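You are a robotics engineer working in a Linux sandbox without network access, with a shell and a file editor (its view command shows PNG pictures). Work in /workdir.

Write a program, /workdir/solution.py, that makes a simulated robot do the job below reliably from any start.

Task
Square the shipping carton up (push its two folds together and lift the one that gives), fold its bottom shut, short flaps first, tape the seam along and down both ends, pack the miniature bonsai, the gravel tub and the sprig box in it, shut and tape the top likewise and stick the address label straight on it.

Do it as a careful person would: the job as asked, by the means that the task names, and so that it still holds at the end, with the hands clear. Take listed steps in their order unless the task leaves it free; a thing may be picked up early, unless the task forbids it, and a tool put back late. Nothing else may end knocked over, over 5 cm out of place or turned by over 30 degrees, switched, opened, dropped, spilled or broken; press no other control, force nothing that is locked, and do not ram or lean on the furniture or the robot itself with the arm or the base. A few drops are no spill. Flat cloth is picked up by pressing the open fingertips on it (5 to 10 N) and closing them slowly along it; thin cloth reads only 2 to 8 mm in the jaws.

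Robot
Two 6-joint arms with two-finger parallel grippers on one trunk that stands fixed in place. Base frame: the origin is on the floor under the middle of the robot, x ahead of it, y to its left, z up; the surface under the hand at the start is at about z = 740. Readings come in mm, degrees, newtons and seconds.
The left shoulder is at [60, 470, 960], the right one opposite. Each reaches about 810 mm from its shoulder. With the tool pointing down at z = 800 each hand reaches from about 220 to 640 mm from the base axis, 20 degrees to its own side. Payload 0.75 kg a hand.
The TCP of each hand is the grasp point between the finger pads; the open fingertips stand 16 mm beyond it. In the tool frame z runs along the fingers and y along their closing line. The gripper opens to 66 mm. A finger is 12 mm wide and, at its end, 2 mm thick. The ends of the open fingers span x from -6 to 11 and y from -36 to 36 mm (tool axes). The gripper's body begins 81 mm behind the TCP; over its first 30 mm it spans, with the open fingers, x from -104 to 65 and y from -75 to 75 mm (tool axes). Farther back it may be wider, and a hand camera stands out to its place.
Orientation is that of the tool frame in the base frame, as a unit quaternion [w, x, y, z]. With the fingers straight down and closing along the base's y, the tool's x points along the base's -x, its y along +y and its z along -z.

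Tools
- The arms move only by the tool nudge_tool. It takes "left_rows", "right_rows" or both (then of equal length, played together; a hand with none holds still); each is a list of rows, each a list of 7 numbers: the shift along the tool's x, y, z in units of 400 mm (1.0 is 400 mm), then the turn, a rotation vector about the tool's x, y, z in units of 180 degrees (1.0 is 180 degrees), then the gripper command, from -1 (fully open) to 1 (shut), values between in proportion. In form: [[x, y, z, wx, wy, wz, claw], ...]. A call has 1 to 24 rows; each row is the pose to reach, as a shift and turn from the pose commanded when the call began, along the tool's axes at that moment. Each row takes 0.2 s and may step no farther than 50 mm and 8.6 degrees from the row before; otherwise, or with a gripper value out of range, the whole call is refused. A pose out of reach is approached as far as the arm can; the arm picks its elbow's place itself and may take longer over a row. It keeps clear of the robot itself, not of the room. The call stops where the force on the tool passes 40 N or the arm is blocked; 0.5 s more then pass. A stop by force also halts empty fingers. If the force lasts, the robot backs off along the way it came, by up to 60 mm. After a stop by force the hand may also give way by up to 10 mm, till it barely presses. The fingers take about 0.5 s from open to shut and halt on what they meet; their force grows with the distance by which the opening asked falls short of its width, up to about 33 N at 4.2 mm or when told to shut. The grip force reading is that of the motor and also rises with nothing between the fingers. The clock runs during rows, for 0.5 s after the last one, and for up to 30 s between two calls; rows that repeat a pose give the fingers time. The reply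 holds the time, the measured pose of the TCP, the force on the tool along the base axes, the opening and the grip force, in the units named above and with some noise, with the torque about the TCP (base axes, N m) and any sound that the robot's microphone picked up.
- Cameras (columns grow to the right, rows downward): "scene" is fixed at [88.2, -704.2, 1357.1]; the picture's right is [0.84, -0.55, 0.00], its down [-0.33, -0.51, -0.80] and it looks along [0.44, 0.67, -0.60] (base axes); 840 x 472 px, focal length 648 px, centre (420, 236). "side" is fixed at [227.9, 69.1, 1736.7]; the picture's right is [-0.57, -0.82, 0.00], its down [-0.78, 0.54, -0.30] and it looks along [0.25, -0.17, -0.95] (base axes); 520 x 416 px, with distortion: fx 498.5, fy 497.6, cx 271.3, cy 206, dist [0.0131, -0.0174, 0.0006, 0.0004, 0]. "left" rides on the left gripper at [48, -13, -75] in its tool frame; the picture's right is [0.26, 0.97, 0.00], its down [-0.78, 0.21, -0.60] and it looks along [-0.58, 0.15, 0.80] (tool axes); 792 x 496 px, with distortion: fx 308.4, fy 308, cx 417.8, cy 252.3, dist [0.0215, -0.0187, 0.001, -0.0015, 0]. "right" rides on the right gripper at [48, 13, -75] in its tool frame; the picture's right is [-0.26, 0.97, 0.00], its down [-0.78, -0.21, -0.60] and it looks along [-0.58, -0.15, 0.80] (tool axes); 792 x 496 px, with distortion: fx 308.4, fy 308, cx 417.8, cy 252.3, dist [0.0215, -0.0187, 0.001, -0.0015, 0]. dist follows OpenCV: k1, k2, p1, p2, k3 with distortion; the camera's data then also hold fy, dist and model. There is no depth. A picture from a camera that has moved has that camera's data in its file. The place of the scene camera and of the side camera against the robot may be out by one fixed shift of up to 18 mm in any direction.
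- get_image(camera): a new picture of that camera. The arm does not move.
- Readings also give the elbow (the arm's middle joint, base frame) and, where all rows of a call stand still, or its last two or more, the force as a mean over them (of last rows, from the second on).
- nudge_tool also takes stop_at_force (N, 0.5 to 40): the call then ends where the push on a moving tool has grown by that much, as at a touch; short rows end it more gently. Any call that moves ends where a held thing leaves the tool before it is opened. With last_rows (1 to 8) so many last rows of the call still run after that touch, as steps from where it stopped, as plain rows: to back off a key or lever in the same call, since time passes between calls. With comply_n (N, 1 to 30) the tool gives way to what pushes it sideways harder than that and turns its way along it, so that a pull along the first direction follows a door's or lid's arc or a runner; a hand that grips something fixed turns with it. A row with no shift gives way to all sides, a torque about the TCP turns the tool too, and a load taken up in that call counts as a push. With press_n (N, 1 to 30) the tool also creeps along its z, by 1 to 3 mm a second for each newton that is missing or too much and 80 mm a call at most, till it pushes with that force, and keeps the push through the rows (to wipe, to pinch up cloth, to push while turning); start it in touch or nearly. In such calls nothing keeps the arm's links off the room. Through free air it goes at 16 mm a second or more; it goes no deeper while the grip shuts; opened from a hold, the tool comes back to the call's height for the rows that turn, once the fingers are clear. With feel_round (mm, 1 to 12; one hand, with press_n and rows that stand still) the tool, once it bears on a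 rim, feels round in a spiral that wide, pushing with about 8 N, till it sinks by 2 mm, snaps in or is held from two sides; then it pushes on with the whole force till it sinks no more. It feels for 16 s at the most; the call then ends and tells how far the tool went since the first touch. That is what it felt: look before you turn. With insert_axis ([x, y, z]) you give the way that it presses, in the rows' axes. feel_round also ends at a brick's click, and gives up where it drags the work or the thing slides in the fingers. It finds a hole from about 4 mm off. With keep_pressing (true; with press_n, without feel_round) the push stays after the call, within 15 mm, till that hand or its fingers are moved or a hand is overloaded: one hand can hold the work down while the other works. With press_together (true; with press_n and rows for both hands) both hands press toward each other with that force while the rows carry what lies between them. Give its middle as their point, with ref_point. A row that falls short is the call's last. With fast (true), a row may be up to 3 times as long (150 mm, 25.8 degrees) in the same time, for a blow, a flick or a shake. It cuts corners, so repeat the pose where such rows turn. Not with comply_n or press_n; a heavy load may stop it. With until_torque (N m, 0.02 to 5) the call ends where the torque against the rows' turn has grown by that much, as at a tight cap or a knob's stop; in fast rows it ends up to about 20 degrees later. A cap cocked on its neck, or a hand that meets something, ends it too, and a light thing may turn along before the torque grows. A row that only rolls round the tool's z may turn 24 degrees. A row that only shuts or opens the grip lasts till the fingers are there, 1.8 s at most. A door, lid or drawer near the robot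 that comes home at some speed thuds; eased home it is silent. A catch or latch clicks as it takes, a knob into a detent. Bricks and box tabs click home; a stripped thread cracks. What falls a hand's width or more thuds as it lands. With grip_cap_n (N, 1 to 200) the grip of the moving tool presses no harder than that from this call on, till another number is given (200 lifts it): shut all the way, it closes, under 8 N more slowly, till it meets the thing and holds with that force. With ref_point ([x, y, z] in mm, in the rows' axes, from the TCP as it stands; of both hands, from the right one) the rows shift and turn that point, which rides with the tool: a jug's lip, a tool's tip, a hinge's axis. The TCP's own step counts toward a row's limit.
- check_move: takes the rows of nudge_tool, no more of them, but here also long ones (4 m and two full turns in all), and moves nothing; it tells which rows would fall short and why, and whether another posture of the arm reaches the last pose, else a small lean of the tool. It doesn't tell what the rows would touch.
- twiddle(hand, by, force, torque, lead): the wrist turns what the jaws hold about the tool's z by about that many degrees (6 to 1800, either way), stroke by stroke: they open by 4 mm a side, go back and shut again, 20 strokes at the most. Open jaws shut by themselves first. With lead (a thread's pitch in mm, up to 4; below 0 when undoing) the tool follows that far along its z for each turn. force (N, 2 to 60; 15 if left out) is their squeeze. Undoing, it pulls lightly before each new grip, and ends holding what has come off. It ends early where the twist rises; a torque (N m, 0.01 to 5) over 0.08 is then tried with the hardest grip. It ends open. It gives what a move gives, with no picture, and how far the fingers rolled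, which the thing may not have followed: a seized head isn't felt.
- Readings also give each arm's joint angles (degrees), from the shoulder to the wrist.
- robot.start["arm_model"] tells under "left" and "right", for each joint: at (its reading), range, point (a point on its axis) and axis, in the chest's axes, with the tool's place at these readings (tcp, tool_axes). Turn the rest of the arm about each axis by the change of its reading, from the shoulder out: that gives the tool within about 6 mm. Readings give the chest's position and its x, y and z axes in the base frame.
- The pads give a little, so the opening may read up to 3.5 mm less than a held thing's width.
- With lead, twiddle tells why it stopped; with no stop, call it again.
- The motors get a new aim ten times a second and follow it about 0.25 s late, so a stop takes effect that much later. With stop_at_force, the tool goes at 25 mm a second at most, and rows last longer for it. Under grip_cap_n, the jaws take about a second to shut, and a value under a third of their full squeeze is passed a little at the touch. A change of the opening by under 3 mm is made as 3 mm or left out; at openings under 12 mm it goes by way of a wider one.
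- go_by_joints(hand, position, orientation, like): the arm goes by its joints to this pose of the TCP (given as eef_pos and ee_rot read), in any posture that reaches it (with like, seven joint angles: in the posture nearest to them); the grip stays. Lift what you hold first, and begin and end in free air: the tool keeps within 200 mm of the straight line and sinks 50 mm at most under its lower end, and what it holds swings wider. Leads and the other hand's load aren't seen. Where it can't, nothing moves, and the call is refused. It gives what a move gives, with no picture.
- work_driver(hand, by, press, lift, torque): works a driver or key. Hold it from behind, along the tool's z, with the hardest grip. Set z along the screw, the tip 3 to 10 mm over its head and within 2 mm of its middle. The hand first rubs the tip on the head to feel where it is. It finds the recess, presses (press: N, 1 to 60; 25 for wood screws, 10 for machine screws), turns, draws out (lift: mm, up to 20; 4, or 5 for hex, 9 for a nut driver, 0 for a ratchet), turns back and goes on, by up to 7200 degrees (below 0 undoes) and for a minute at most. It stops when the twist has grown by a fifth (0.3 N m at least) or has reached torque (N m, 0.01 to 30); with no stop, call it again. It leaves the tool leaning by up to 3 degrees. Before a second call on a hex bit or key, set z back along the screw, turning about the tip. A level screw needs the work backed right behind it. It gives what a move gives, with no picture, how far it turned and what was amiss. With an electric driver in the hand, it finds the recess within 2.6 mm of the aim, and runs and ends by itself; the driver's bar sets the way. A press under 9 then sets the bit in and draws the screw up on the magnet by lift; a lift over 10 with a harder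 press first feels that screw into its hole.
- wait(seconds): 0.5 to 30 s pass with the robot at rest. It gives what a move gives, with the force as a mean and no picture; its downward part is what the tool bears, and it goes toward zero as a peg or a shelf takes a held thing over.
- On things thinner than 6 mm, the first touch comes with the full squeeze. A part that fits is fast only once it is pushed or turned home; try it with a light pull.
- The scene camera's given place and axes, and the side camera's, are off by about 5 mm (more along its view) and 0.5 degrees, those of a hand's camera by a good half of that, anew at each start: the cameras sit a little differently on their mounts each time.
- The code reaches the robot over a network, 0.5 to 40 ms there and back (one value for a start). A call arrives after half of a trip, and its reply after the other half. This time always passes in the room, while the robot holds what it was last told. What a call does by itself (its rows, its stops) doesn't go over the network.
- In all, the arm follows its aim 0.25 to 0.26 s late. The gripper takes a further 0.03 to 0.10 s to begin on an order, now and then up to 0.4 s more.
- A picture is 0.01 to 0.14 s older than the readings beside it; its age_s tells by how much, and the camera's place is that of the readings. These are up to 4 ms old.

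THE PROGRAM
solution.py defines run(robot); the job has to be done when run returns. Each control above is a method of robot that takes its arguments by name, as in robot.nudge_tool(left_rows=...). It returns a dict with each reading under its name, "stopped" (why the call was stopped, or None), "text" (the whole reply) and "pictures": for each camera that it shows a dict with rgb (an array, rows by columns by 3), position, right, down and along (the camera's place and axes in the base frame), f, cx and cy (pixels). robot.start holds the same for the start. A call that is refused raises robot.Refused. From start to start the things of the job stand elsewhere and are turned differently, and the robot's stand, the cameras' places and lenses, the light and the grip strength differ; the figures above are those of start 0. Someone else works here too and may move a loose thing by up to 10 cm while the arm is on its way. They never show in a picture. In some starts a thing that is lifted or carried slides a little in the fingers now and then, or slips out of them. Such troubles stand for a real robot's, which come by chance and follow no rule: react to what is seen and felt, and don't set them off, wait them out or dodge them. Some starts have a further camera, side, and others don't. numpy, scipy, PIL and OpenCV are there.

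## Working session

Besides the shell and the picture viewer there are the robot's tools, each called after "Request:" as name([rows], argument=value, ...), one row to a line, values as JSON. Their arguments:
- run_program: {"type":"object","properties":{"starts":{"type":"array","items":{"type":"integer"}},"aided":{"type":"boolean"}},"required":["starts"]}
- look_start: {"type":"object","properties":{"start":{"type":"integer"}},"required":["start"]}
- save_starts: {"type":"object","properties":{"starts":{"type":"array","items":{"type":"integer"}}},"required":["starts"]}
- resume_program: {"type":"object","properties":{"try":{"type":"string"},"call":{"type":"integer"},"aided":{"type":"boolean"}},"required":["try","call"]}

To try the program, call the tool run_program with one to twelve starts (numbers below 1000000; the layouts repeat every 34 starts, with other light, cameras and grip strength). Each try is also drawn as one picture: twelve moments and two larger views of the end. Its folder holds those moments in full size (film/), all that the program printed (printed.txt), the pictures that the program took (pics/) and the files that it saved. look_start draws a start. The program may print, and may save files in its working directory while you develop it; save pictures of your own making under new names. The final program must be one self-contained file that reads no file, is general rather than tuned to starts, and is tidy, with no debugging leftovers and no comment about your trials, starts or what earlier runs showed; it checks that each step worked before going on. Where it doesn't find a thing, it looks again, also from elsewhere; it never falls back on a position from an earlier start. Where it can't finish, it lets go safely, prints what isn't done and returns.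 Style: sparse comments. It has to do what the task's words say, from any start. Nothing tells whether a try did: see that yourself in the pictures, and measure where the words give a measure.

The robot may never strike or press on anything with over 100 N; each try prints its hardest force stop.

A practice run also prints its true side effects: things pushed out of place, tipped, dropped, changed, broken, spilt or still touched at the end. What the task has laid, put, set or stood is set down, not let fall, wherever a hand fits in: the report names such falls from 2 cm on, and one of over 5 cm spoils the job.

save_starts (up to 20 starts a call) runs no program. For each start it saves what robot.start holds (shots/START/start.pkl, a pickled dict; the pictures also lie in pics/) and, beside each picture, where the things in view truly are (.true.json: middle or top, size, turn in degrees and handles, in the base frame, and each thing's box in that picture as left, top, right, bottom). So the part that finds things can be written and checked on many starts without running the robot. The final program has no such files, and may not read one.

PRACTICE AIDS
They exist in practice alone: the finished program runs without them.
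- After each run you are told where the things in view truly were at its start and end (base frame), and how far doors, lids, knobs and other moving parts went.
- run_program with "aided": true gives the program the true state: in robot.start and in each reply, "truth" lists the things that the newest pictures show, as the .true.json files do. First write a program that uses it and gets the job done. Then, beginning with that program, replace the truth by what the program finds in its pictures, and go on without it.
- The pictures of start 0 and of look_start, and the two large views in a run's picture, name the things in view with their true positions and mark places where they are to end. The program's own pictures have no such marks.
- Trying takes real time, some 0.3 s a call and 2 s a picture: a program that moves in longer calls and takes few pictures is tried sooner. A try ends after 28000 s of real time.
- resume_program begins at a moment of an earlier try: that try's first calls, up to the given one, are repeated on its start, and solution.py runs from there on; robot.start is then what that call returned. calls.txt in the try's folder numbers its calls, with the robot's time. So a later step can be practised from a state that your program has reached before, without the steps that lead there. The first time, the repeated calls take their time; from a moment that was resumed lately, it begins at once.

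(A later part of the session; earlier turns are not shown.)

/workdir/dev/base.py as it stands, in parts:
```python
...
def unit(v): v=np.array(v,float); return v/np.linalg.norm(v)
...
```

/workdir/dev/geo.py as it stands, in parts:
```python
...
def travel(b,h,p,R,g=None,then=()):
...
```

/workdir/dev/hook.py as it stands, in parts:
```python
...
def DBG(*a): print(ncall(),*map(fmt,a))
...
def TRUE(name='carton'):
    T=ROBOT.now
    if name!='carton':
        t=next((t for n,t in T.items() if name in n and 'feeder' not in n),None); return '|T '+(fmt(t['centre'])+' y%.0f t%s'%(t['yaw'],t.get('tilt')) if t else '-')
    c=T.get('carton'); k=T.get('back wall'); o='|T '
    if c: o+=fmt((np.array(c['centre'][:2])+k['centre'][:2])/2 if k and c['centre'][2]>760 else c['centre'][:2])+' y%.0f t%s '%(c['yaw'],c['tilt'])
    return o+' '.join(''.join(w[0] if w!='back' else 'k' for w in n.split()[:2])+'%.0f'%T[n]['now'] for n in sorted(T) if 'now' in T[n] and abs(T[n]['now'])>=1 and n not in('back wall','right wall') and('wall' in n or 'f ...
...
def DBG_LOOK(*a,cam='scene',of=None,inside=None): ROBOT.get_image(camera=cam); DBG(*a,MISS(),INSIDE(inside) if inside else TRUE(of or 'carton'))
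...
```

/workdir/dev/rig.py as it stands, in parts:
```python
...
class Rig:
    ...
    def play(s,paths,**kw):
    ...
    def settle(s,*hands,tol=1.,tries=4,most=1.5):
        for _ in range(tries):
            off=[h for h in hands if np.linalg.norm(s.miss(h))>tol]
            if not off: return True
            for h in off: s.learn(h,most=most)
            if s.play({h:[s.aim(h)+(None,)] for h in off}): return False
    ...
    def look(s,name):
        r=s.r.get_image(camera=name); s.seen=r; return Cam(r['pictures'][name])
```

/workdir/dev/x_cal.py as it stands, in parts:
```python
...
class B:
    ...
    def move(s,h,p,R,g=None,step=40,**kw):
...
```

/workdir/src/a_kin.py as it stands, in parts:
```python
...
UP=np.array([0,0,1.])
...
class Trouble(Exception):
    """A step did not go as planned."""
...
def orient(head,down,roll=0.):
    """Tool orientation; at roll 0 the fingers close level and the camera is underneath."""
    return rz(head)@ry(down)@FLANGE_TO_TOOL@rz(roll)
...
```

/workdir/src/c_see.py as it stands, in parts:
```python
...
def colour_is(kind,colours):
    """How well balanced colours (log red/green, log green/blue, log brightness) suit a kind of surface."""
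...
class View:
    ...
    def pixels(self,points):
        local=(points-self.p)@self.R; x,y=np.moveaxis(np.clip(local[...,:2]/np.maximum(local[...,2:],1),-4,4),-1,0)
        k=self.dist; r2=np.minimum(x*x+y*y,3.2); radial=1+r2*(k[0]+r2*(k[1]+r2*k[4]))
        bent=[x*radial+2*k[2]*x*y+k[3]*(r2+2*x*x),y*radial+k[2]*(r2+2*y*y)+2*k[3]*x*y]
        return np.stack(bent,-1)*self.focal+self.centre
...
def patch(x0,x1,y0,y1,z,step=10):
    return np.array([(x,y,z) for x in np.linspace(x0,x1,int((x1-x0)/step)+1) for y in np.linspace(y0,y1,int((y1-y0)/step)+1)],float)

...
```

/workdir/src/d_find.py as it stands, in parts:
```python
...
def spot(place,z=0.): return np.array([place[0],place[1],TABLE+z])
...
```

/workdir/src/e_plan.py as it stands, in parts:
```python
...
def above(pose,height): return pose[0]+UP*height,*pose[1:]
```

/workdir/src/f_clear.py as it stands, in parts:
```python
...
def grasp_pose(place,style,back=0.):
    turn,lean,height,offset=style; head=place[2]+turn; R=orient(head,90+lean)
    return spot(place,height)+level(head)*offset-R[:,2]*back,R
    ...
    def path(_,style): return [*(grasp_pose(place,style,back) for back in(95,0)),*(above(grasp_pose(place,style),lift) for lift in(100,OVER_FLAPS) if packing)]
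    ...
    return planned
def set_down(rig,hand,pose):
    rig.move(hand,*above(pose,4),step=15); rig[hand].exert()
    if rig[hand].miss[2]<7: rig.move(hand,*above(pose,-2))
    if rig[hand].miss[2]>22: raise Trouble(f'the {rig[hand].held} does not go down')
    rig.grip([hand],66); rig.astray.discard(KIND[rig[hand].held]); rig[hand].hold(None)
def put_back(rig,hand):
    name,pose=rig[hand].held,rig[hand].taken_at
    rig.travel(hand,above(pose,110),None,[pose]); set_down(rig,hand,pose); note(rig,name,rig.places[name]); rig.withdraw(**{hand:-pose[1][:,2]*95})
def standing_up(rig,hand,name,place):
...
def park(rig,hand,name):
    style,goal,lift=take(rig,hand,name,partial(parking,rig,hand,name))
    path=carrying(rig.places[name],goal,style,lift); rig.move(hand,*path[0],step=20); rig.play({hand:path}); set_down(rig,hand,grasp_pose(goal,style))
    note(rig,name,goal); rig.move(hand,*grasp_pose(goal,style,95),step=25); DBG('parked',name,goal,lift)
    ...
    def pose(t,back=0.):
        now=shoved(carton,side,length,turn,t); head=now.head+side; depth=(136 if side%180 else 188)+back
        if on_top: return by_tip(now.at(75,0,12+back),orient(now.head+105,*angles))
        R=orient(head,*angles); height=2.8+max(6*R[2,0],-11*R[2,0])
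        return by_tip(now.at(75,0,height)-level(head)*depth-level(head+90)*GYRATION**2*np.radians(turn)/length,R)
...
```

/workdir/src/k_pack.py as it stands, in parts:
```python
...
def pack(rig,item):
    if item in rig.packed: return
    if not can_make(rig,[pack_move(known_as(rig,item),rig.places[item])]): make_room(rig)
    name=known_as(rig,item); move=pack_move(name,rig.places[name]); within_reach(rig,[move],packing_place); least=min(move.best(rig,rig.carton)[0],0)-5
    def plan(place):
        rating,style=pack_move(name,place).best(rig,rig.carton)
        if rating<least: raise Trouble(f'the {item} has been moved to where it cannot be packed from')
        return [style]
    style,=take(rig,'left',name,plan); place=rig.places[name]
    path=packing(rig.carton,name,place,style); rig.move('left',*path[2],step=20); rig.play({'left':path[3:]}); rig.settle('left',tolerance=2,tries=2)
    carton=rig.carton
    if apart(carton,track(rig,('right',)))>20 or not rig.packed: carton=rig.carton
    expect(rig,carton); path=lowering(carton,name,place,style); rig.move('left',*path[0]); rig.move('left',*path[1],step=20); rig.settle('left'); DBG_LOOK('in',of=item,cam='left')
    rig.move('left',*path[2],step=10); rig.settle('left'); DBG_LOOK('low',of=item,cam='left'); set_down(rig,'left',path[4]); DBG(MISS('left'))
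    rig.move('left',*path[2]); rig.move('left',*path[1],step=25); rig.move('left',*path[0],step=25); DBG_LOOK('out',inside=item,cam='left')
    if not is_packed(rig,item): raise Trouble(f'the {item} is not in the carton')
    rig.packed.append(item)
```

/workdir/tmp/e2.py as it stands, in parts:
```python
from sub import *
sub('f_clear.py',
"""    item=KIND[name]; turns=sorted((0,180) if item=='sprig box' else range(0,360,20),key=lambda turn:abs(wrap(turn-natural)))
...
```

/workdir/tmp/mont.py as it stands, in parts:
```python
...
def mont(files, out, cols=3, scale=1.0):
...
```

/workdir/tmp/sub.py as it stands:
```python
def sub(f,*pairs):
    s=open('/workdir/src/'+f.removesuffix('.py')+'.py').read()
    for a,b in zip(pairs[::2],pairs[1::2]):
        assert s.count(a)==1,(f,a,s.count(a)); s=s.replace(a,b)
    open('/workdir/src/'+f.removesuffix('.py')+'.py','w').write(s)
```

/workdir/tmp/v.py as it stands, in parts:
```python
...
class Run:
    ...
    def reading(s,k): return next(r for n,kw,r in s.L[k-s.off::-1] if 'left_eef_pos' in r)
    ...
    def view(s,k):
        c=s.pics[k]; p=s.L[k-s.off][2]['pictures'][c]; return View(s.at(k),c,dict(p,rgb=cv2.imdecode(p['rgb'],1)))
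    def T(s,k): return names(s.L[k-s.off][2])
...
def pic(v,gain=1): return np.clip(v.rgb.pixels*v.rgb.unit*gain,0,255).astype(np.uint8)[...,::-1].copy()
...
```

```bash
cd /workdir; python3 - <<'E'
import sys; sys.path.insert(0,'tmp')
from v import *
R=Run('139_start276')
for k in range(688,712):
    n,kw,r=R.L[k-R.off]
    if 'left_eef_pos' in r and n!='get_image': print(k,n,len(kw.get('left_rows',[])),r['t'],r['left_eef_pos'],r['left_opening'],r['left_grasp_force'],r['left_force'],r['stopped'],r.get('heard'), list(r['pictures']))
    else: print(k,n,kw)
print([l for l in R.out if l.split(' ')[0].isdigit() and 670<int(l.split(' ')[0])<800])
E
grep -n "^[0-9]* \(in\|low\) " runs/139_start27[0-5]/out.txt | head -40
```

```text
688 get_image {'camera': 'left'}
689 nudge_tool 17 876.4 [497.7, 315.3, 870.6] 66.0 0.1 [-5.2, 1.0, 0.5] None None []
690 get_image {'camera': 'left'}
691 get_image {'camera': 'scene'}
692 nudge_tool 1 877.4 [499.6, 316.6, 836.5] 66.0 0.1 [1.7, -0.4, 0.9] None None []
693 nudge_tool 4 878.7 [496.3, 317.5, 776.3] 66.0 0.0 [0.3, 0.4, 2.1] None None []
694 nudge_tool 1 879.4 [495.6, 318.1, 773.9] 66.0 0.1 [1.2, -1.1, 1.3] None None []
695 nudge_tool 6 881.1 [494.4, 318.6, 773.0] 51.6 8.3 [-2.3, 1.0, -0.1] None None []
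696 nudge_tool 11 883.8 [495.3, 319.6, 982.1] 50.0 8.6 [-0.9, 1.4, -2.6] None None []
697 nudge_tool 16 887.6 [406.8, 83.5, 985.2] 49.6 7.9 [-6.0, 7.7, -3.6] None None []
698 nudge_tool 1 888.3 [406.6, 83.5, 985.3] 49.6 8.5 [-4.7, 6.5, -2.8] None None []
699 nudge_tool 1 889.0 [406.6, 82.5, 985.1] 49.6 8.1 [5.5, -5.0, 0.7] None None []
700 get_image {'camera': 'scene'}
701 get_image {'camera': 'left'}
702 get_image {'camera': 'right'}
703 nudge_tool 0 891.2 [406.1, 82.1, 985.3] 49.6 8.7 [4.7, -4.3, 0.3] None None []
704 nudge_tool 1 891.9 [404.3, 81.3, 993.8] 49.6 8.7 [-5.6, 7.3, -4.0] None None []
705 nudge_tool 0 893.0 [404.2, 81.2, 994.1] 49.6 8.6 [-3.8, 6.4, -3.2] None None []
706 nudge_tool 1 893.7 [404.3, 80.9, 997.0] 49.6 8.7 [-5.2, 5.1, -3.6] None None []
707 nudge_tool 0 894.4 [404.3, 81.0, 997.1] 49.6 8.9 [-4.9, 4.9, -4.1] None None []
708 nudge_tool 16 898.2 [497.0, 319.1, 883.9] 49.2 8.1 [5.9, -2.7, -2.1] None None []
709 nudge_tool 8 901.1 [497.2, 319.1, 778.9] 42.8 8.0 [2.2, -0.6, -1.3] stopped in row 8 (left hand): the held thing left the tool; the commanded pose is now the measured one None []
710 nudge_tool 0 903.8 [496.2, 319.9, 778.9] 42.8 8.2 [-1.4, 0.3, -0.5] None None []
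711 get_image {'camera': 'scene'}
['674 in l:-0.1,-0.1,-0.6 r:0.7,5.3,2.2 |T 400,23,898 y149 t4', '680 low l:-0.8,0.2,-0.3 r:0.7,5.3,2.1 |T 400,24,790 y149 t4', '683 l:-1.1,-1.5,4.6', '687 out l:0.5,0.3,-1.5 r:0.7,5.4,1.9 |uvz 78,-5,-19 y-31 t0', '691 take bonsai 501,311,0 |T 493,314,783 y114 t0 340,2,34,0', '693 miss l:0.9,-0.3,1.6', '695 opening 52', '702 track 3 <376,-45,-94.7 s91.8B 0,0,-19.8,-19.9> 91 0.5 |T 374,-43 y-94 t90 kt-20 ft-20 lt4 lw88', '724 review <377,-45,-94.4 s91.4B 2.2,1,-19.5,-19.9> 90 |T 374,-43 y-94 t90 kt-20 ft-20 lt2 lw88', '732 not found bonsai 372,198,0 0 372,198,0 0 3,3,3 |T 500,218,766 y165 t90', '732 found bonsai on its side 502,213,-100 77 504,217,-105 60 3,3,3 |T 500,218,766 y165 t90', '736 take bonsai on its side 506,214,-105 |T 500,218,766 y165 t90 0,0,26,-15', '738 miss l:0.1,1.7,1.5', '740 opening 52', '746 parked bonsai on its side 500,310,-95 20', '750 take bonsai on its side 502,310,-96 |T 494,313,766 y175 t90 0,40,26,-15', '752 miss l:0.4,1.5,-0.1', '755 opening 51', '761 station <405,85,-90.0 s90.0B 0,0,-20,-20> 37 10,10,8.3,8.9,10,10,10,10,10', '769 track 3 <374,-47,-94.6 s92.3B 2.2,1,-19.5,-19.9> 95 1.1 |T 374,-43 y-94 t90 kt-20 ft-20 lt2 lw88', '780 pinch 2.4', '780 slide <374,-47,-94.6 s92.3B 2.2,1,-19.5,-19.9> <405,85,-90.0 s91.4B 0,0,-20,-20> 0 9.5,1.4,-13.3,-29,-45', '788 track 3 <411,84,-93.3 s90.5B 2.2,1,-20,-19.9> 87 2.3 |T 406,90 y-93 t90 kt-20 ft-20 lt1 lw88', '795 track 4 <411,89,-93.0 s91.5B 2.2,1,-18.7,-19.9> 82 0.8 |T 406,90 y-93 t90 kt-20 ft-20 lt1 lw88', '799 take bonsai 503,312,0 |T 495,314,783 y131 t0 340,2,34,0']
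runs/139_start270/out.txt:40:166 in l:-3.9,-1.8,0.3
runs/139_start270/out.txt:151:683 in l:0.4,-1.2,1.5 r:-1.2,0.9,1.4 |T 352,105,886 y-98 t4
runs/139_start270/out.txt:152:689 low l:0.7,1.4,-0.3 r:-1.3,1.3,1.9 |T 353,107,774 y-98 t7
runs/139_start270/out.txt:160:718 in l:-0.6,0.3,-1.7 r:-1.2,2.3,2.4 |T 335,-13,895 y37 t4
runs/139_start270/out.txt:161:723 low l:-0.2,0.3,0.5 r:-1.2,2.4,2.4 |T 335,-12,788 y38 t4
runs/139_start270/out.txt:169:752 in l:1.2,0,1.6 r:-1.3,2.6,2.1 |T 343,39,915 y15 t1
runs/139_start270/out.txt:170:758 low l:0.6,-1,0.8 r:-1.3,2.7,2 |T 343,38,803 y15 t1
runs/139_start271/out.txt:30:136 in l:-3.5,-1.6,1.5
runs/139_start271/out.txt:137:612 in l:0.8,0.3,0.4 r:-3,0.1,-0.3 |T 357,109,886 y-99 t0
runs/139_start271/out.txt:138:616 low l:-0.1,-0.8,-0.4 r:-3.1,0,-0.3 |T 356,108,777 y-100 t0
runs/139_start271/out.txt:146:640 in l:-0.6,0,0.6 r:-3.2,-0.4,0.1 |T 335,-7,902 y104 t1
runs/139_start271/out.txt:147:646 low l:-0.5,0.1,0.4 r:-3.2,-0.4,0.2 |T 335,-7,794 y104 t0
runs/139_start271/out.txt:156:675 in l:-0.6,0.3,1.2 r:0.1,0.2,1.6 |T 344,44,916 y165 t1
runs/139_start271/out.txt:157:677 low l:-0.1,-0.3,0.8 r:0.2,0.7,1.6 |T 344,44,804 y165 t1
runs/139_start272/out.txt:34:150 in l:-1.1,-1.5,2.7
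runs/139_start272/out.txt:172:769 in l:0.3,-0.4,0 r:-2.5,-0.5,1 |T 358,105,888 y80 t1
runs/139_start272/out.txt:173:772 low l:-0.4,0.4,-0.4 r:-2.5,-0.3,1.2 |T 357,106,779 y80 t0
runs/139_start272/out.txt:181:799 in l:-0.4,-0.5,-2 r:-2.9,1,0.8 |T 336,-8,897 y-31 t3
runs/139_start272/out.txt:182:803 low l:-0.4,-0.2,-0.3 r:-2.9,1,0.8 |T 336,-8,790 y-31 t3
runs/139_start272/out.txt:190:830 in l:0.7,-0.5,0.4 r:-3.1,1.1,0.6 |T 346,38,913 y-101 t0
runs/139_start272/out.txt:191:833 low l:0.3,-0.2,-0.5 r:-3.1,1.1,0.6 |T 346,38,801 y-101 t1
runs/139_start274/out.txt:30:143 in l:-3.6,-1.9,2.3
runs/139_start274/out.txt:147:646 in l:0.4,-0.1,1.6 r:-1.3,-0.6,-1.3 |T 365,149,888 y78 t1
runs/139_start274/out.txt:148:648 low l:0.2,0,0.8 r:-1.3,-0.7,-1.3 |T 365,149,779 y78 t1
runs/139_start274/out.txt:156:678 in l:-0.3,-0.9,1 r:-1.6,-0.9,-1 |T 343,29,903 y96 t0
runs/139_start274/out.txt:157:681 low l:-0.2,-0.5,-0.5 r:-1.6,-1,-1 |T 343,29,793 y96 t0
runs/139_start274/out.txt:165:709 in l:0.2,-0.1,0.3 r:-1.7,-1,-0.9 |T 352,84,917 y-165 t0
runs/139_start274/out.txt:166:715 low l:-0.1,0.7,-0.6 r:-1.7,-1,-0.8 |T 352,85,805 y-165 t0
runs/139_start275/out.txt:30:147 in l:-1.2,-0.1,1.3
runs/139_start275/out.txt:139:635 in l:0.1,0.1,0.2 r:-4.3,-2.1,-0.7 |T 359,104,889 y-101 t0
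runs/139_start275/out.txt:140:638 low l:0.6,0,0.2 r:-4.4,-2.2,-0.7 |T 360,103,780 y-101 t0
runs/139_start275/out.txt:156:703 in l:-0.6,1.2,2.4 r:-2.6,-2.6,-1.6 |T 336,-13,903 y-95 t3
runs/139_start275/out.txt:157:709 low l:0.1,0.5,-1.1 r:-2.7,-2.7,-1.6 |T 337,-14,791 y-95 t3
runs/139_start275/out.txt:166:737 in l:-0.2,-0.5,-0.4 r:-3.6,-0.5,-0.9 |T 347,35,913 y-5 t0
runs/139_start275/out.txt:167:743 low l:-0.6,2.4,-1.1 r:-3.5,-0.2,-0.6 |T 346,37,800 y-5 t1
```

```bash
cd /workdir; python3 - <<'E'
import sys; sys.path.insert(0,'tmp')
from v import *
ims=[]
R=Run('139_start276'); ims+=[pic(R.view(701))]
print([k for k,c in R.pics.items() if c=='left' and 620<k<830])
for run,ks in(('139_start271',(612,640,675)),('139_start274',(646,678,709))):
    R=Run(run)
    for k in ks: ims.append(pic(R.view(k)))
R=Run('139_start276'); ims+=[pic(R.view(690)),pic(R.view(700))]
mont(ims,3,520)
E
```

```text
[630, 639, 645, 652, 653, 655, 666, 674, 680, 687, 688, 690, 701, 714, 720, 725, 727, 729, 731, 735, 749, 768, 787, 795, 798, 809, 817, 820, 827, 828]
```

View /workdir/tmp/m.png

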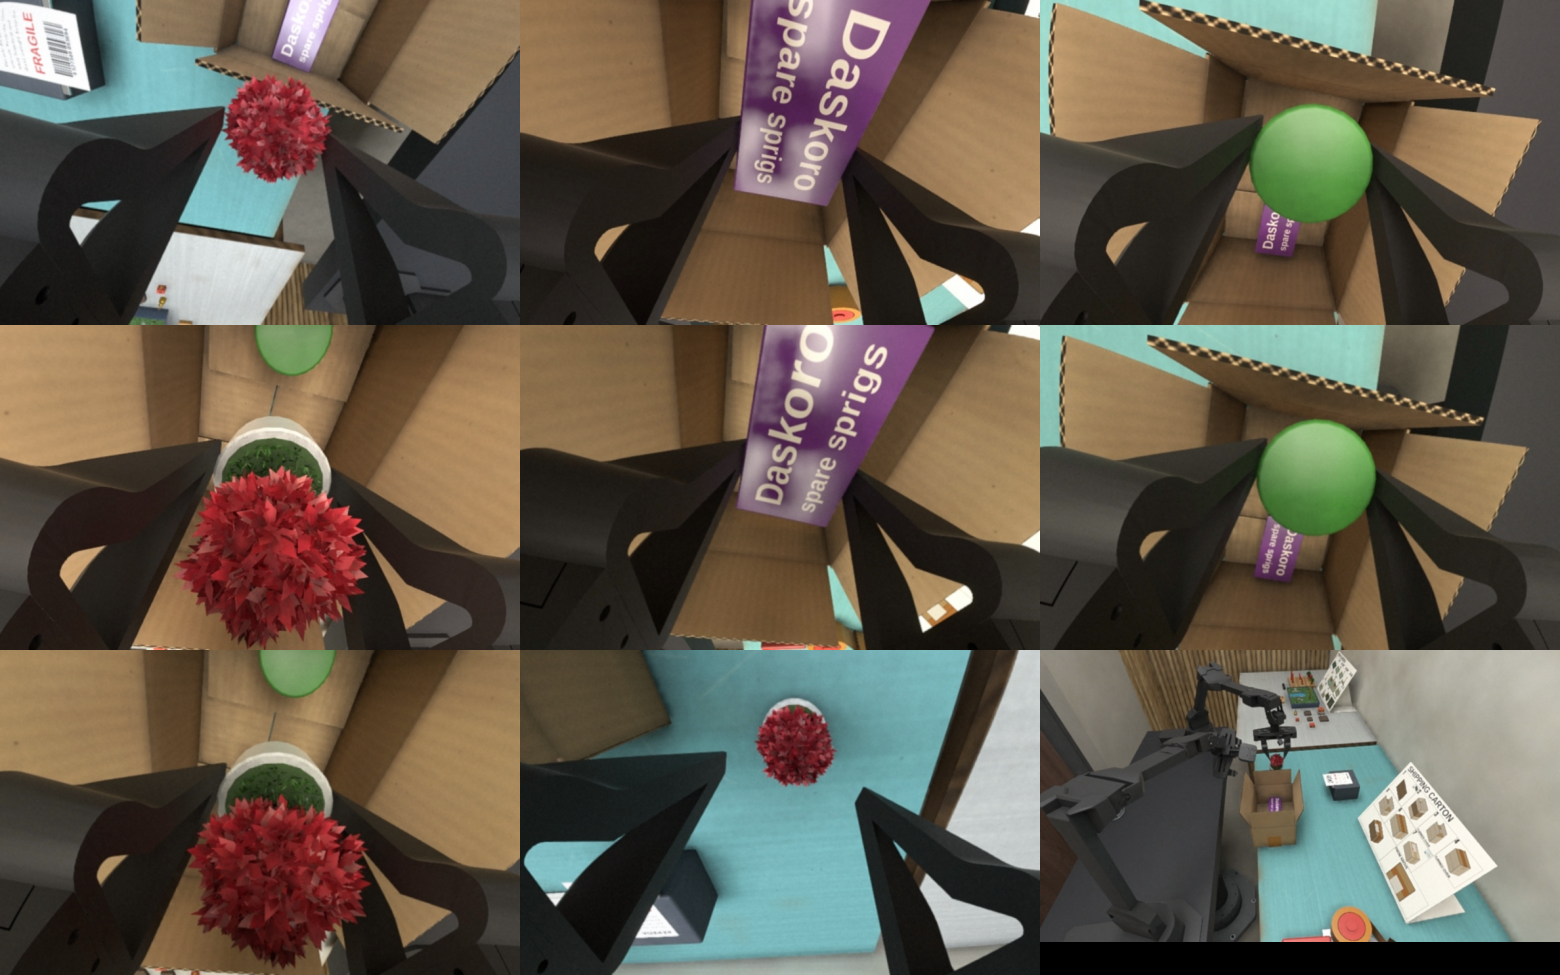

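```bash
cd /workdir; sed -n 80,140p src/c_see.py | cut -c1-260 | head -70; cat > tmp/h1.py <<'E'
import sys,glob,os; sys.path.insert(0,'/workdir/tmp')
from v import *
def hang(view,pose,taken,place):
    (p,R),(p0,R0)=pose,taken; drops=np.arange(-8,71,2)
    crown=spot(place,65)+26*unit(patch(-1,1,-1,1,0,.25)+[0,0,.3])*[[[1,1,1]],[[1,1,-1]]]
    crown=crown.reshape(-1,3)
    points=p+(crown-UP*drops[:,None,None]-p0)@R0@R.T
    red=colour_is('red',view.colours(view.pixels(points))).mean(1)
    return drops[red.argmax()],red.max(),red[4]
for run in sorted(glob.glob('/workdir/runs/13[789]_start*')):
    R=Run(os.path.basename(run)); lines=[l.split(' ') for l in R.out]
    for i,l in enumerate(lines):
        if len(l)>4 and l[1]=='take' and l[2]=='bonsai' and l[3]!='on' and l[-1].endswith(',2,34,0'):
            k0=int(l[0]); place=np.array([float(x) for x in l[3].split(',')]); style=[float(x) for x in l[-1].split(',')]
            taken=grasp_pose(place,style); kg=next(int(m[0]) for m in lines[i:] if len(m)>1 and m[1]=='opening'); o=[]
            for k in sorted(R.pics):
                if k>kg and R.pics[k]=='left':
                    r=R.reading(k)
                    if r['left_opening']>60 or r['left_opening']<45: break
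                    v=R.view(k); T=R.T(k); t=next((t for n,t in T.items() if 'bonsai' in n),None); pose=R.rig['left'].pose
                    o.append('%d: %d %.2f %.2f T%s'%(k,*hang(v,pose,taken,place),'%.0f'%(pose[0][2]-34+43-t['centre'][2]) if t else '-'))
            print(R.name,R.reading(kg)['left_opening'],' | '.join(o))
E
python3 tmp/h1.py
```

```text
def drum(x,y,z0,z1,r0,r1=None,n=20):
    angles=np.arange(n)*360/n
    return np.array([np.c_[x+r*cos(angles),y+r*sin(angles),np.full(n,z)] for z,r in((z0,r0),(z1,r1 or r0))])
def bar(x0,x1,y,z,half_width,half_height,radius):
    angles=np.arange(15,360,30); ring=np.c_[cos(angles),sin(angles)]; ring=np.sign(ring)*(np.array([half_width,half_height])-radius)+radius*ring+(y,z)
    return np.array([np.c_[np.full(12,x),ring] for x in(x0,x1)])
def placed(parts,p,R): return [(kind,prism@R.T+p) for kind,prism in parts]
def faces(prism):
    """Outward normals and offsets of a prism's sides and two caps."""
    ring=prism[0]; cap=cross(ring[1]-ring[0],ring[2]-ring[1]); points=np.vstack([ring,prism[:,0]])
    normals=unit(np.vstack([cross(np.roll(ring,-1,0)-ring,prism[1]-ring),cap,cap]))
    normals*=np.sign(((points-prism.mean((0,1)))*normals).sum(1))[:,None]
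    return normals,(normals*points).sum(1)
def entry(eye,rays,planes):
    """Where along each ray a convex body begins; infinite if the ray misses it."""
    slope=rays@planes[0].T+1e-9; t=(planes[1]-planes[0]@eye)/slope
    near,far=np.where(slope<0,t,0).max(1),np.where(slope>0,t,np.inf).min(1)
    return np.where(near<far,near,np.inf)
def corners(parts): return np.vstack([prism.reshape(-1,3) for _,prism in parts])
def outline(view,parts,step):
    """Points on the visible outline of the parts, as weights on their corners, with outward directions and kinds."""
    points=corners(parts); planes=[faces(prism) for _,prism in parts]; rows=[]; first=0
    for number,(kind,prism) in enumerate(parts):
        n=prism.shape[1]; front=planes[number][0]@view.p>planes[number][1]
        for i in range(n if kind else 0):
            j=(i+1)%n
            for a,b,face in((i,j,n),(n+i,n+j,n+1),(j,n+j,j)):
                if front[i]!=front[face]:
                    count=int(norm(points[first+a]-points[first+b])/step+.5); rows+=[(first+a,first+b,(k+.5)/count,number) for k in range(count)]
        first+=2*n
    a,b,t,owner=np.array(rows).reshape(-1,4).T; a,b,owner=a.astype(int),b.astype(int),owner.astype(int); index=np.arange(len(t))
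    weights=np.zeros((len(t),len(points))); weights[index,a]=1-t; weights[index,b]=t
    on=weights@points; rays=on-view.p; along=unit(points[b]-points[a]); out=unit(cross(along,rays))
    out*=np.sign(((on-np.array([prism.mean((0,1)) for _,prism in parts])[owner])*out).sum(1))[:,None]
    margin=out*norm(rays,axis=1,keepdims=True)*4/view.focal[0]; kinds=np.array([kind for kind,_ in parts])[owner]; keep=view.shows(on)&view.shows(on+margin)
    probes=np.vstack([rays+margin*t for t in(.12,.5,1)])
    for (kind,_),body in zip(parts,planes):
        keep&=entry(view.p,probes,body).reshape(3,-1).min(0)>np.where((kinds==kind)|(kinds=='solid'),9,1)
    uv=view.pixels(on); normal=unit((view.pixels(on+along)-uv)[:,::-1]*[1,-1]+1e-9)
    normal*=np.sign(((view.pixels(on+out)-uv)*normal).sum(1))[:,None]
    return weights[keep],uv[keep],normal[keep],kinds[keep]
def edges(view,parts,reach,step):
    """Where the picture shows the parts' outline, searched up to reach pixels to either side."""
    weights,uv,normal,kinds=outline(view,parts,step)
    if not len(uv): return weights,uv,normal,0
    offsets=np.arange(-reach-4,reach+4.1,.5); line=uv[:,None]+normal[:,None]*offsets[:,None]; colours=view.colours(line); rgb=view.rgb(line)
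    inside=np.zeros(line.shape[:2]); dark=colour_is('dark',colours)*np.isin(kinds,('card','solid'))[:,None]
    for kind in set(kinds): inside[kinds==kind]=colour_is(kind,colours[kinds==kind])
    inside*=1-dark; outside=(1-inside)*(1-dark); slope=norm(rgb[:,9:-7]-rgb[:,7:-9],axis=2)
    gate=np.maximum(inside[:,3:-13],inside[:,:-16])*np.minimum(outside[:,13:-3],outside[:,16:])
    peak=np.pad((slope[:,1:-1]>=slope[:,:-2])&(slope[:,1:-1]>=slope[:,2:]),((0,0),(1,1)))
    score=peak*(gate>.4)*(slope>4)*np.sqrt(slope)*gate/(1+(offsets[8:-8]/reach)**2); k=score.argmax(1); found=score.max(1)>0
    before,at,after=(slope[np.arange(len(k)),np.clip(k+i,0,slope.shape[1]-1)] for i in(-1,0,1))
    shift=offsets[8:-8][k]+.25*(before-after)/np.minimum(before-2*at+after,-1e-6)
    vague=(dark.max(1)>.5)|(inside[:,-6:].mean(1)>.5)&~view.over_table(weights@corners(parts))
    return weights[found],(uv+normal*shift[:,None])[found],normal[found],(found|~vague).sum()
def solve(errors,x,guess,spread,scale,groups=None):
    """Robust least squares near a guess. Each group of errors may share a small shift of its picture."""
    J=np.stack([(errors(x+step)-errors(x-step))*5 for step in np.eye(len(x))*.1],1); e=errors(x); prior=1/np.asarray(spread,float)**2; start=x-guess
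    if groups is not None: J=np.c_[J,groups]; prior=np.r_[prior,[1.5]*groups.shape[1]]; start=np.r_[start,np.zeros(groups.shape[1])]
    step=np.zeros(len(prior))
137_start264 52.6 806: 6 0.76 0.69 T-0 | 814: 6 0.77 0.69 T-0 | 816: 6 0.75 0.69 T-0
137_start265 53.0 901: 8 0.74 0.66 T0 | 910: 4 0.74 0.65 T-0 | 913: 4 0.73 0.66 T1
137_start266 53.1 714: 6 0.71 0.66 T-1 | 720: 6 0.71 0.66 T-1 | 725: 6 0.72 0.67 T0
138_start273 53.0 702: 6 0.67 0.59 T-0 | 710: 6 0.67 0.59 T-0 | 714: 6 0.67 0.58 T-0
138_start278 53.3 784: 4 0.82 0.75 T-0 | 792: 4 0.84 0.77 T-1 | 795: 2 0.85 0.79 T-1
138_start281 53.0 685: 2 0.78 0.76 T-2 | 690: 4 0.80 0.78 T-1 | 693: 2 0.79 0.77 T-1
138_start298 52.3 724: 6 0.85 0.79 T-1 | 734: 6 0.85 0.83 T-0 | 737: 4 0.86 0.83 T-1
138_start299 52.8 721: 4 0.72 0.66 T1 | 731: 4 0.72 0.66 T0 | 734: 4 0.72 0.66 T1
138_start333 52.9 704: 6 0.76 0.71 T-0 | 713: 6 0.76 0.73 T1 | 716: 4 0.75 0.73 T0
139_start267 53.1 697: 4 0.72 0.68 T-1 | 707: 4 0.68 0.67 T-0 | 710: 2 0.65 0.65 T-1
139_start268 53.0 847: 6 0.84 0.72 T1 | 854: 6 0.86 0.74 T0 | 860: 6 0.85 0.74 T1
139_start269 52.0 725: 8 0.76 0.62 T2 | 732: 6 0.77 0.63 T1 | 735: 8 0.77 0.66 T0
139_start270 52.8 744: 4 0.81 0.79 T-0 | 752: 2 0.82 0.81 T-0 | 758: 6 0.79 0.78 T-1
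139_start271 53.0 665: 2 0.64 0.62 T-1 | 675: 4 0.64 0.63 T-2 | 677: 2 0.64 0.63 T-2
139_start272 53.2 825: 6 0.82 0.70 T1 | 830: 6 0.82 0.71 T0 | 833: 6 0.82 0.72 T0
139_start274 52.2 702: 2 0.73 0.72 T-4 | 709: 2 0.71 0.71 T-4 | 715: -2 0.71 0.71 T-4
139_start275 53.0 727: 6 0.86 0.73 T-1 | 737: 6 0.86 0.75 T-0 | 743: 6 0.85 0.76 T0
139_start276 51.6 701: 54 0.73 0.14 T51
139_start276 53.2 809: 8 0.81 0.68 T1 | 817: 8 0.82 0.66 T2 | 820: 6 0.81 0.68 T2
139_start277 53.1 704: 2 0.68 0.67 T-0 | 711: 2 0.69 0.66 T-0 | 715: 2 0.65 0.64 T-1
139_start279 52.5 673: 4 0.75 0.65 T-0 | 680: 4 0.74 0.67 T-0 | 682: 4 0.75 0.66 T-0
139_start280 51.6 715: 6 0.85 0.76 T0 | 722: 6 0.85 0.79 T-0 | 726: 6 0.81 0.79 T-1
```

```bash
cd /workdir/tmp; cat sub.py; python3 - <<'E'
from sub import sub
sub('f_clear.py','''def set_down(rig,hand,pose):''','''def hanging(rig,hand):
    """How far the bonsai has slid down in the fingers, which may catch it again by its crown."""
    arm=rig[hand]
    if arm.held!='bonsai': return 0
    view,=rig.look(hand); (p,R),(p0,R0)=arm.pose,arm.taken_at[:2]; drops=np.arange(0,66,2)
    crown=spot(rig.places[arm.held],61)+26*np.array([orient(head,down)[:,2] for head in range(0,360,30) for down in range(-75,76,25)])
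    red=colour_is('red',view.colours(view.pixels(p+(crown-UP*drops[:,None,None]-p0)@R0@R.T))).mean(1); DBG('hanging',drops[red.argmax()],red.max()*100,red[0]*100,TRUE('bonsai'),p)
    return drops[red.argmax()]*(red.max()>red[0]+.3)
def lift_item(rig,hand,pose):
    rig.move(hand,*pose,step=20)
    if hanging(rig,hand): raise Trouble(f'the {rig[hand].held} has slid down in the fingers')
def set_down(rig,hand,pose):''',
'''rig.travel(hand,above(pose,110),None,[pose]); set_down(rig,hand,pose); note''','''rig.travel(hand,above(pose,110),None,[pose]); set_down(rig,hand,above(pose,hanging(rig,hand))); note''',
'''rig.move(hand,*path[0],step=20); rig.play({hand:path}); set_down(rig,hand,grasp_pose(goal,style))''','''lift_item(rig,hand,path[0]); rig.play({hand:path}); set_down(rig,hand,above(grasp_pose(goal,style),hanging(rig,hand)))''')
sub('k_pack.py','''rig.move('left',*path[2],step=20); rig.play({'left':path[3:]})''','''lift_item(rig,'left',path[2]); rig.play({'left':path[3:]})''',
'''    rig.move('left',*path[2],step=10); rig.settle('left'); DBG_LOOK('low',of=item,cam='left'); set_down''','''    drop=hanging(rig,'left'); path[2:]=[above(pose,drop) for pose in path[2:]]
    rig.move('left',*path[2],step=10); rig.settle('left'); DBG_LOOK('low',of=item,cam='left'); set_down''')
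E
cd ..; grep -n "def orient" -A3 src/a_kin.py; ./bd 12 139_start276 12
```

```text
def sub(f,*pairs):
    s=open('/workdir/src/'+f.removesuffix('.py')+'.py').read()
    for a,b in zip(pairs[::2],pairs[1::2]):
        assert s.count(a)==1,(f,a,s.count(a)); s=s.replace(a,b)
    open('/workdir/src/'+f.removesuffix('.py')+'.py','w').write(s)
44:def orient(head,down,roll=0.):
45-    """Tool orientation; at roll 0 the fingers close level and the camera is underneath."""
46-    return rz(head)@ry(down)@FLANGE_TO_TOOL@rz(roll)
47-def by_tip(point,R): return point-R[:,2]*TIP,R
resume 139_start276 call 688
```

Request:
resume_program(try="139_start276", call=688, aided=true)

```text
start 276: the program ran to its end; ended at 962 s after 75 calls; force stops 0; side effects: none; picture: runs/140_start276/film.png
truly, at the start (base frame, mm): miniature bonsai middle [468.0, 251.0, 783.0], turned 105.0 degrees; shipping carton inside top [360.0, -150.0, 818.0], turned -81.0 degrees; gravel tub middle [618.0, 220.0, 771.0], turned 66.0 degrees; sprig box middle [481.0, 154.0, 757.0], turned -13.0 degrees; address label middle [660.0, 108.0, 815.0], turned -91.0 degrees; shipping carton left bottom flap middle [315.0, -122.0, 748.0], turned to 0.0 degrees (shut 90.0, open 0.0); shipping carton front bottom flap middle [316.0, -157.0, 742.0], turned to 0.0 degrees (shut 90.0, open 0.0); shipping carton left wall middle [404.0, -108.0, 748.0], turned to 2.0 degrees (shut 90.0, open 0.0); shipping carton back bottom flap middle [339.0, -305.0, 751.0], turned to 0.0 degrees (shut 90.0, open 0.0); shipping carton back wall middle [432.0, -291.0, 751.0], turned to 178.0 degrees (shut 90.0, open 0.0); shipping carton left top flap middle [493.0, -95.0, 748.0], turned to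 0.0 degrees (shut 90.0, open 0.0); shipping carton right bottom flap middle [348.0, -339.0, 744.0], turned to -0.0 degrees (shut 90.0, open 0.0); shipping carton front top flap middle [502.0, -129.0, 742.0], turned to 0.0 degrees (shut 90.0, open 0.0); shipping carton right wall middle [437.0, -326.0, 744.0], turned to 2.0 degrees (shut 90.0, open 0.0); shipping carton back top flap middle [524.0, -277.0, 751.0], turned to 0.0 degrees (shut 90.0, open 0.0); shipping carton right top flap middle [526.0, -312.0, 744.0], turned to -0.0 degrees (shut 90.0, open 0.0)
truly, at the end (base frame, mm): shipping carton middle [479.0, 92.0, 797.0], turned -90.0 degrees; miniature bonsai middle [403.0, 76.0, 789.0], turned -84.0 degrees; shipping carton inside top [402.0, 92.0, 748.0], turned -90.0 degrees; gravel tub middle [397.0, 12.0, 778.0], turned 149.0 degrees; sprig box middle [403.0, 154.0, 765.0], turned -90.0 degrees; address label middle [660.0, 108.0, 815.0], turned -91.0 degrees; shipping carton back top flap middle [312.0, 88.0, 889.0], turned to -20.3 degrees (shut 90.0, open 0.0); shipping carton front top flap middle [492.0, 92.0, 889.0], turned to -20.1 degrees (shut 90.0, open 0.0); shipping carton right top flap middle [402.0, -22.0, 887.0], turned to -0.0 degrees (shut 90.0, open 0.0); shipping carton left top flap middle [402.0, 202.0, 887.0], turned to -0.1 degrees (shut 90.0, open 0.0); shipping carton back wall middle [325.0, 88.0, 797.0], turned to 91.6 degrees (shut 90.0, open 0.0); shipping carton right wall middle [402.0, -22.0, 797.0], turned to 88.4 degrees (shut 90.0, open 0.0); shipping carton left wall middle [402.0, 202.0, 797.0], turned to 88.4 degrees (shut 90.0, open 0.0); shipping carton back bottom flap middle [363.0, 88.0, 742.0], turned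 to 90.2 degrees (shut 90.0, open 0.0); shipping carton right bottom flap middle [401.0, 16.0, 746.0], turned to 89.9 degrees (shut 90.0, open 0.0); shipping carton front bottom flap middle [440.0, 92.0, 742.0], turned to 90.2 degrees (shut 90.0, open 0.0)
truly, parts that move: shipping carton left bottom flap turns from 90 (shut) to 0 (open) degrees: 0 at the start, -1.2 to 141.3 on the way, 89.9 at the end; shipping carton front bottom flap turns from 90 (shut) to 0 (open) degrees: 0 at the start, -3.6 to 90.3 on the way, 90.2 at the end; shipping carton left wall turns from 90 (shut) to 0 (open) degrees: 2 at the start, 2 to 133.1 on the way, 88.4 at the end; shipping carton back bottom flap turns from 90 (shut) to 0 (open) degrees: 0 at the start, -4.2 to 90.3 on the way, 90.2 at the end; shipping carton back wall turns from 90 (shut) to 0 (open) degrees: 178 at the start, 46.9 to 178 on the way, 91.6 at the end; shipping carton left top flap turns from 90 (shut) to 0 (open) degrees: 0 at the start, -0.1 to 3.9 on the way, -0.1 at the end; shipping carton right bottom flap turns from 90 (shut) to 0 (open) degrees: -0 at the start, -3.5 to 140.9 on the way, 89.9 at the end; shipping carton front top flap turns from 90 (shut) to 0 (open) degrees: 0 at the start, -44.2 to 5.4 on the way, -20.1 at the end
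```

```bash
cd /workdir; cut -c1-200 runs/140_start276/out.txt
```

```text
== 12 pack the bonsai #688 rss 86 cpu 1
691 take bonsai 501,311,0 |T 493,314,783 y114 t0 340,2,34,0
693 miss l:1.2,0,1
696 opening 52
698 hanging 64 79 14.3 |T 486,318,936 y159 t8 500,310,983
Trouble in the step "pack the bonsai": the bonsai has slid down in the fingers
pack:1455 lift_item:847
705 hanging 64 78 15.5 |T 486,318,836 y159 t7 500,311,884
724 review <405,88,-90.4 s91.4B 0.4,1.4,-19.8,-19.5> 97 |T 402,90 y-90 t90 kt-20 ft-20 lw88
728 take bonsai 510,315,0 |T 503,317,783 y164 t0 340,2,34,0
730 miss l:1.8,-0.2,-1.7
733 opening 53
735 hanging 4 84 71 |T 504,319,992 y167 t0 510,315,984
740 track 3 <403,89,-90.3 s89.6B 0.4,1.4,-19.8,-19.5> 75 3.2 |T 402,90 y-90 t90 kt-20 ft-20 lw88
742 track 4 <405,88,-90.4 s91.6B 0.4,1.4,-19.8,-19.5> 83 0.9 |T 402,90 y-90 t90 kt-20 ft-20 lw88
748 in l:-0.4,0.3,-0.8 r:2.2,2.6,2.4 |T 400,75,910 y-84 t0
749 hanging 4 83 73 |T 400,75,911 y-84 t0 405,72,903
755 low l:0.6,-0.7,-0.2 r:1.9,3,2.9 |T 402,75,799 y-84 t0
758 l:1.3,-0.8,4.9
762 out l:0.7,1.7,-6.8 r:1.8,3.4,3.2 |uvz 14,1,-8 y6 t5
end 763 None
```

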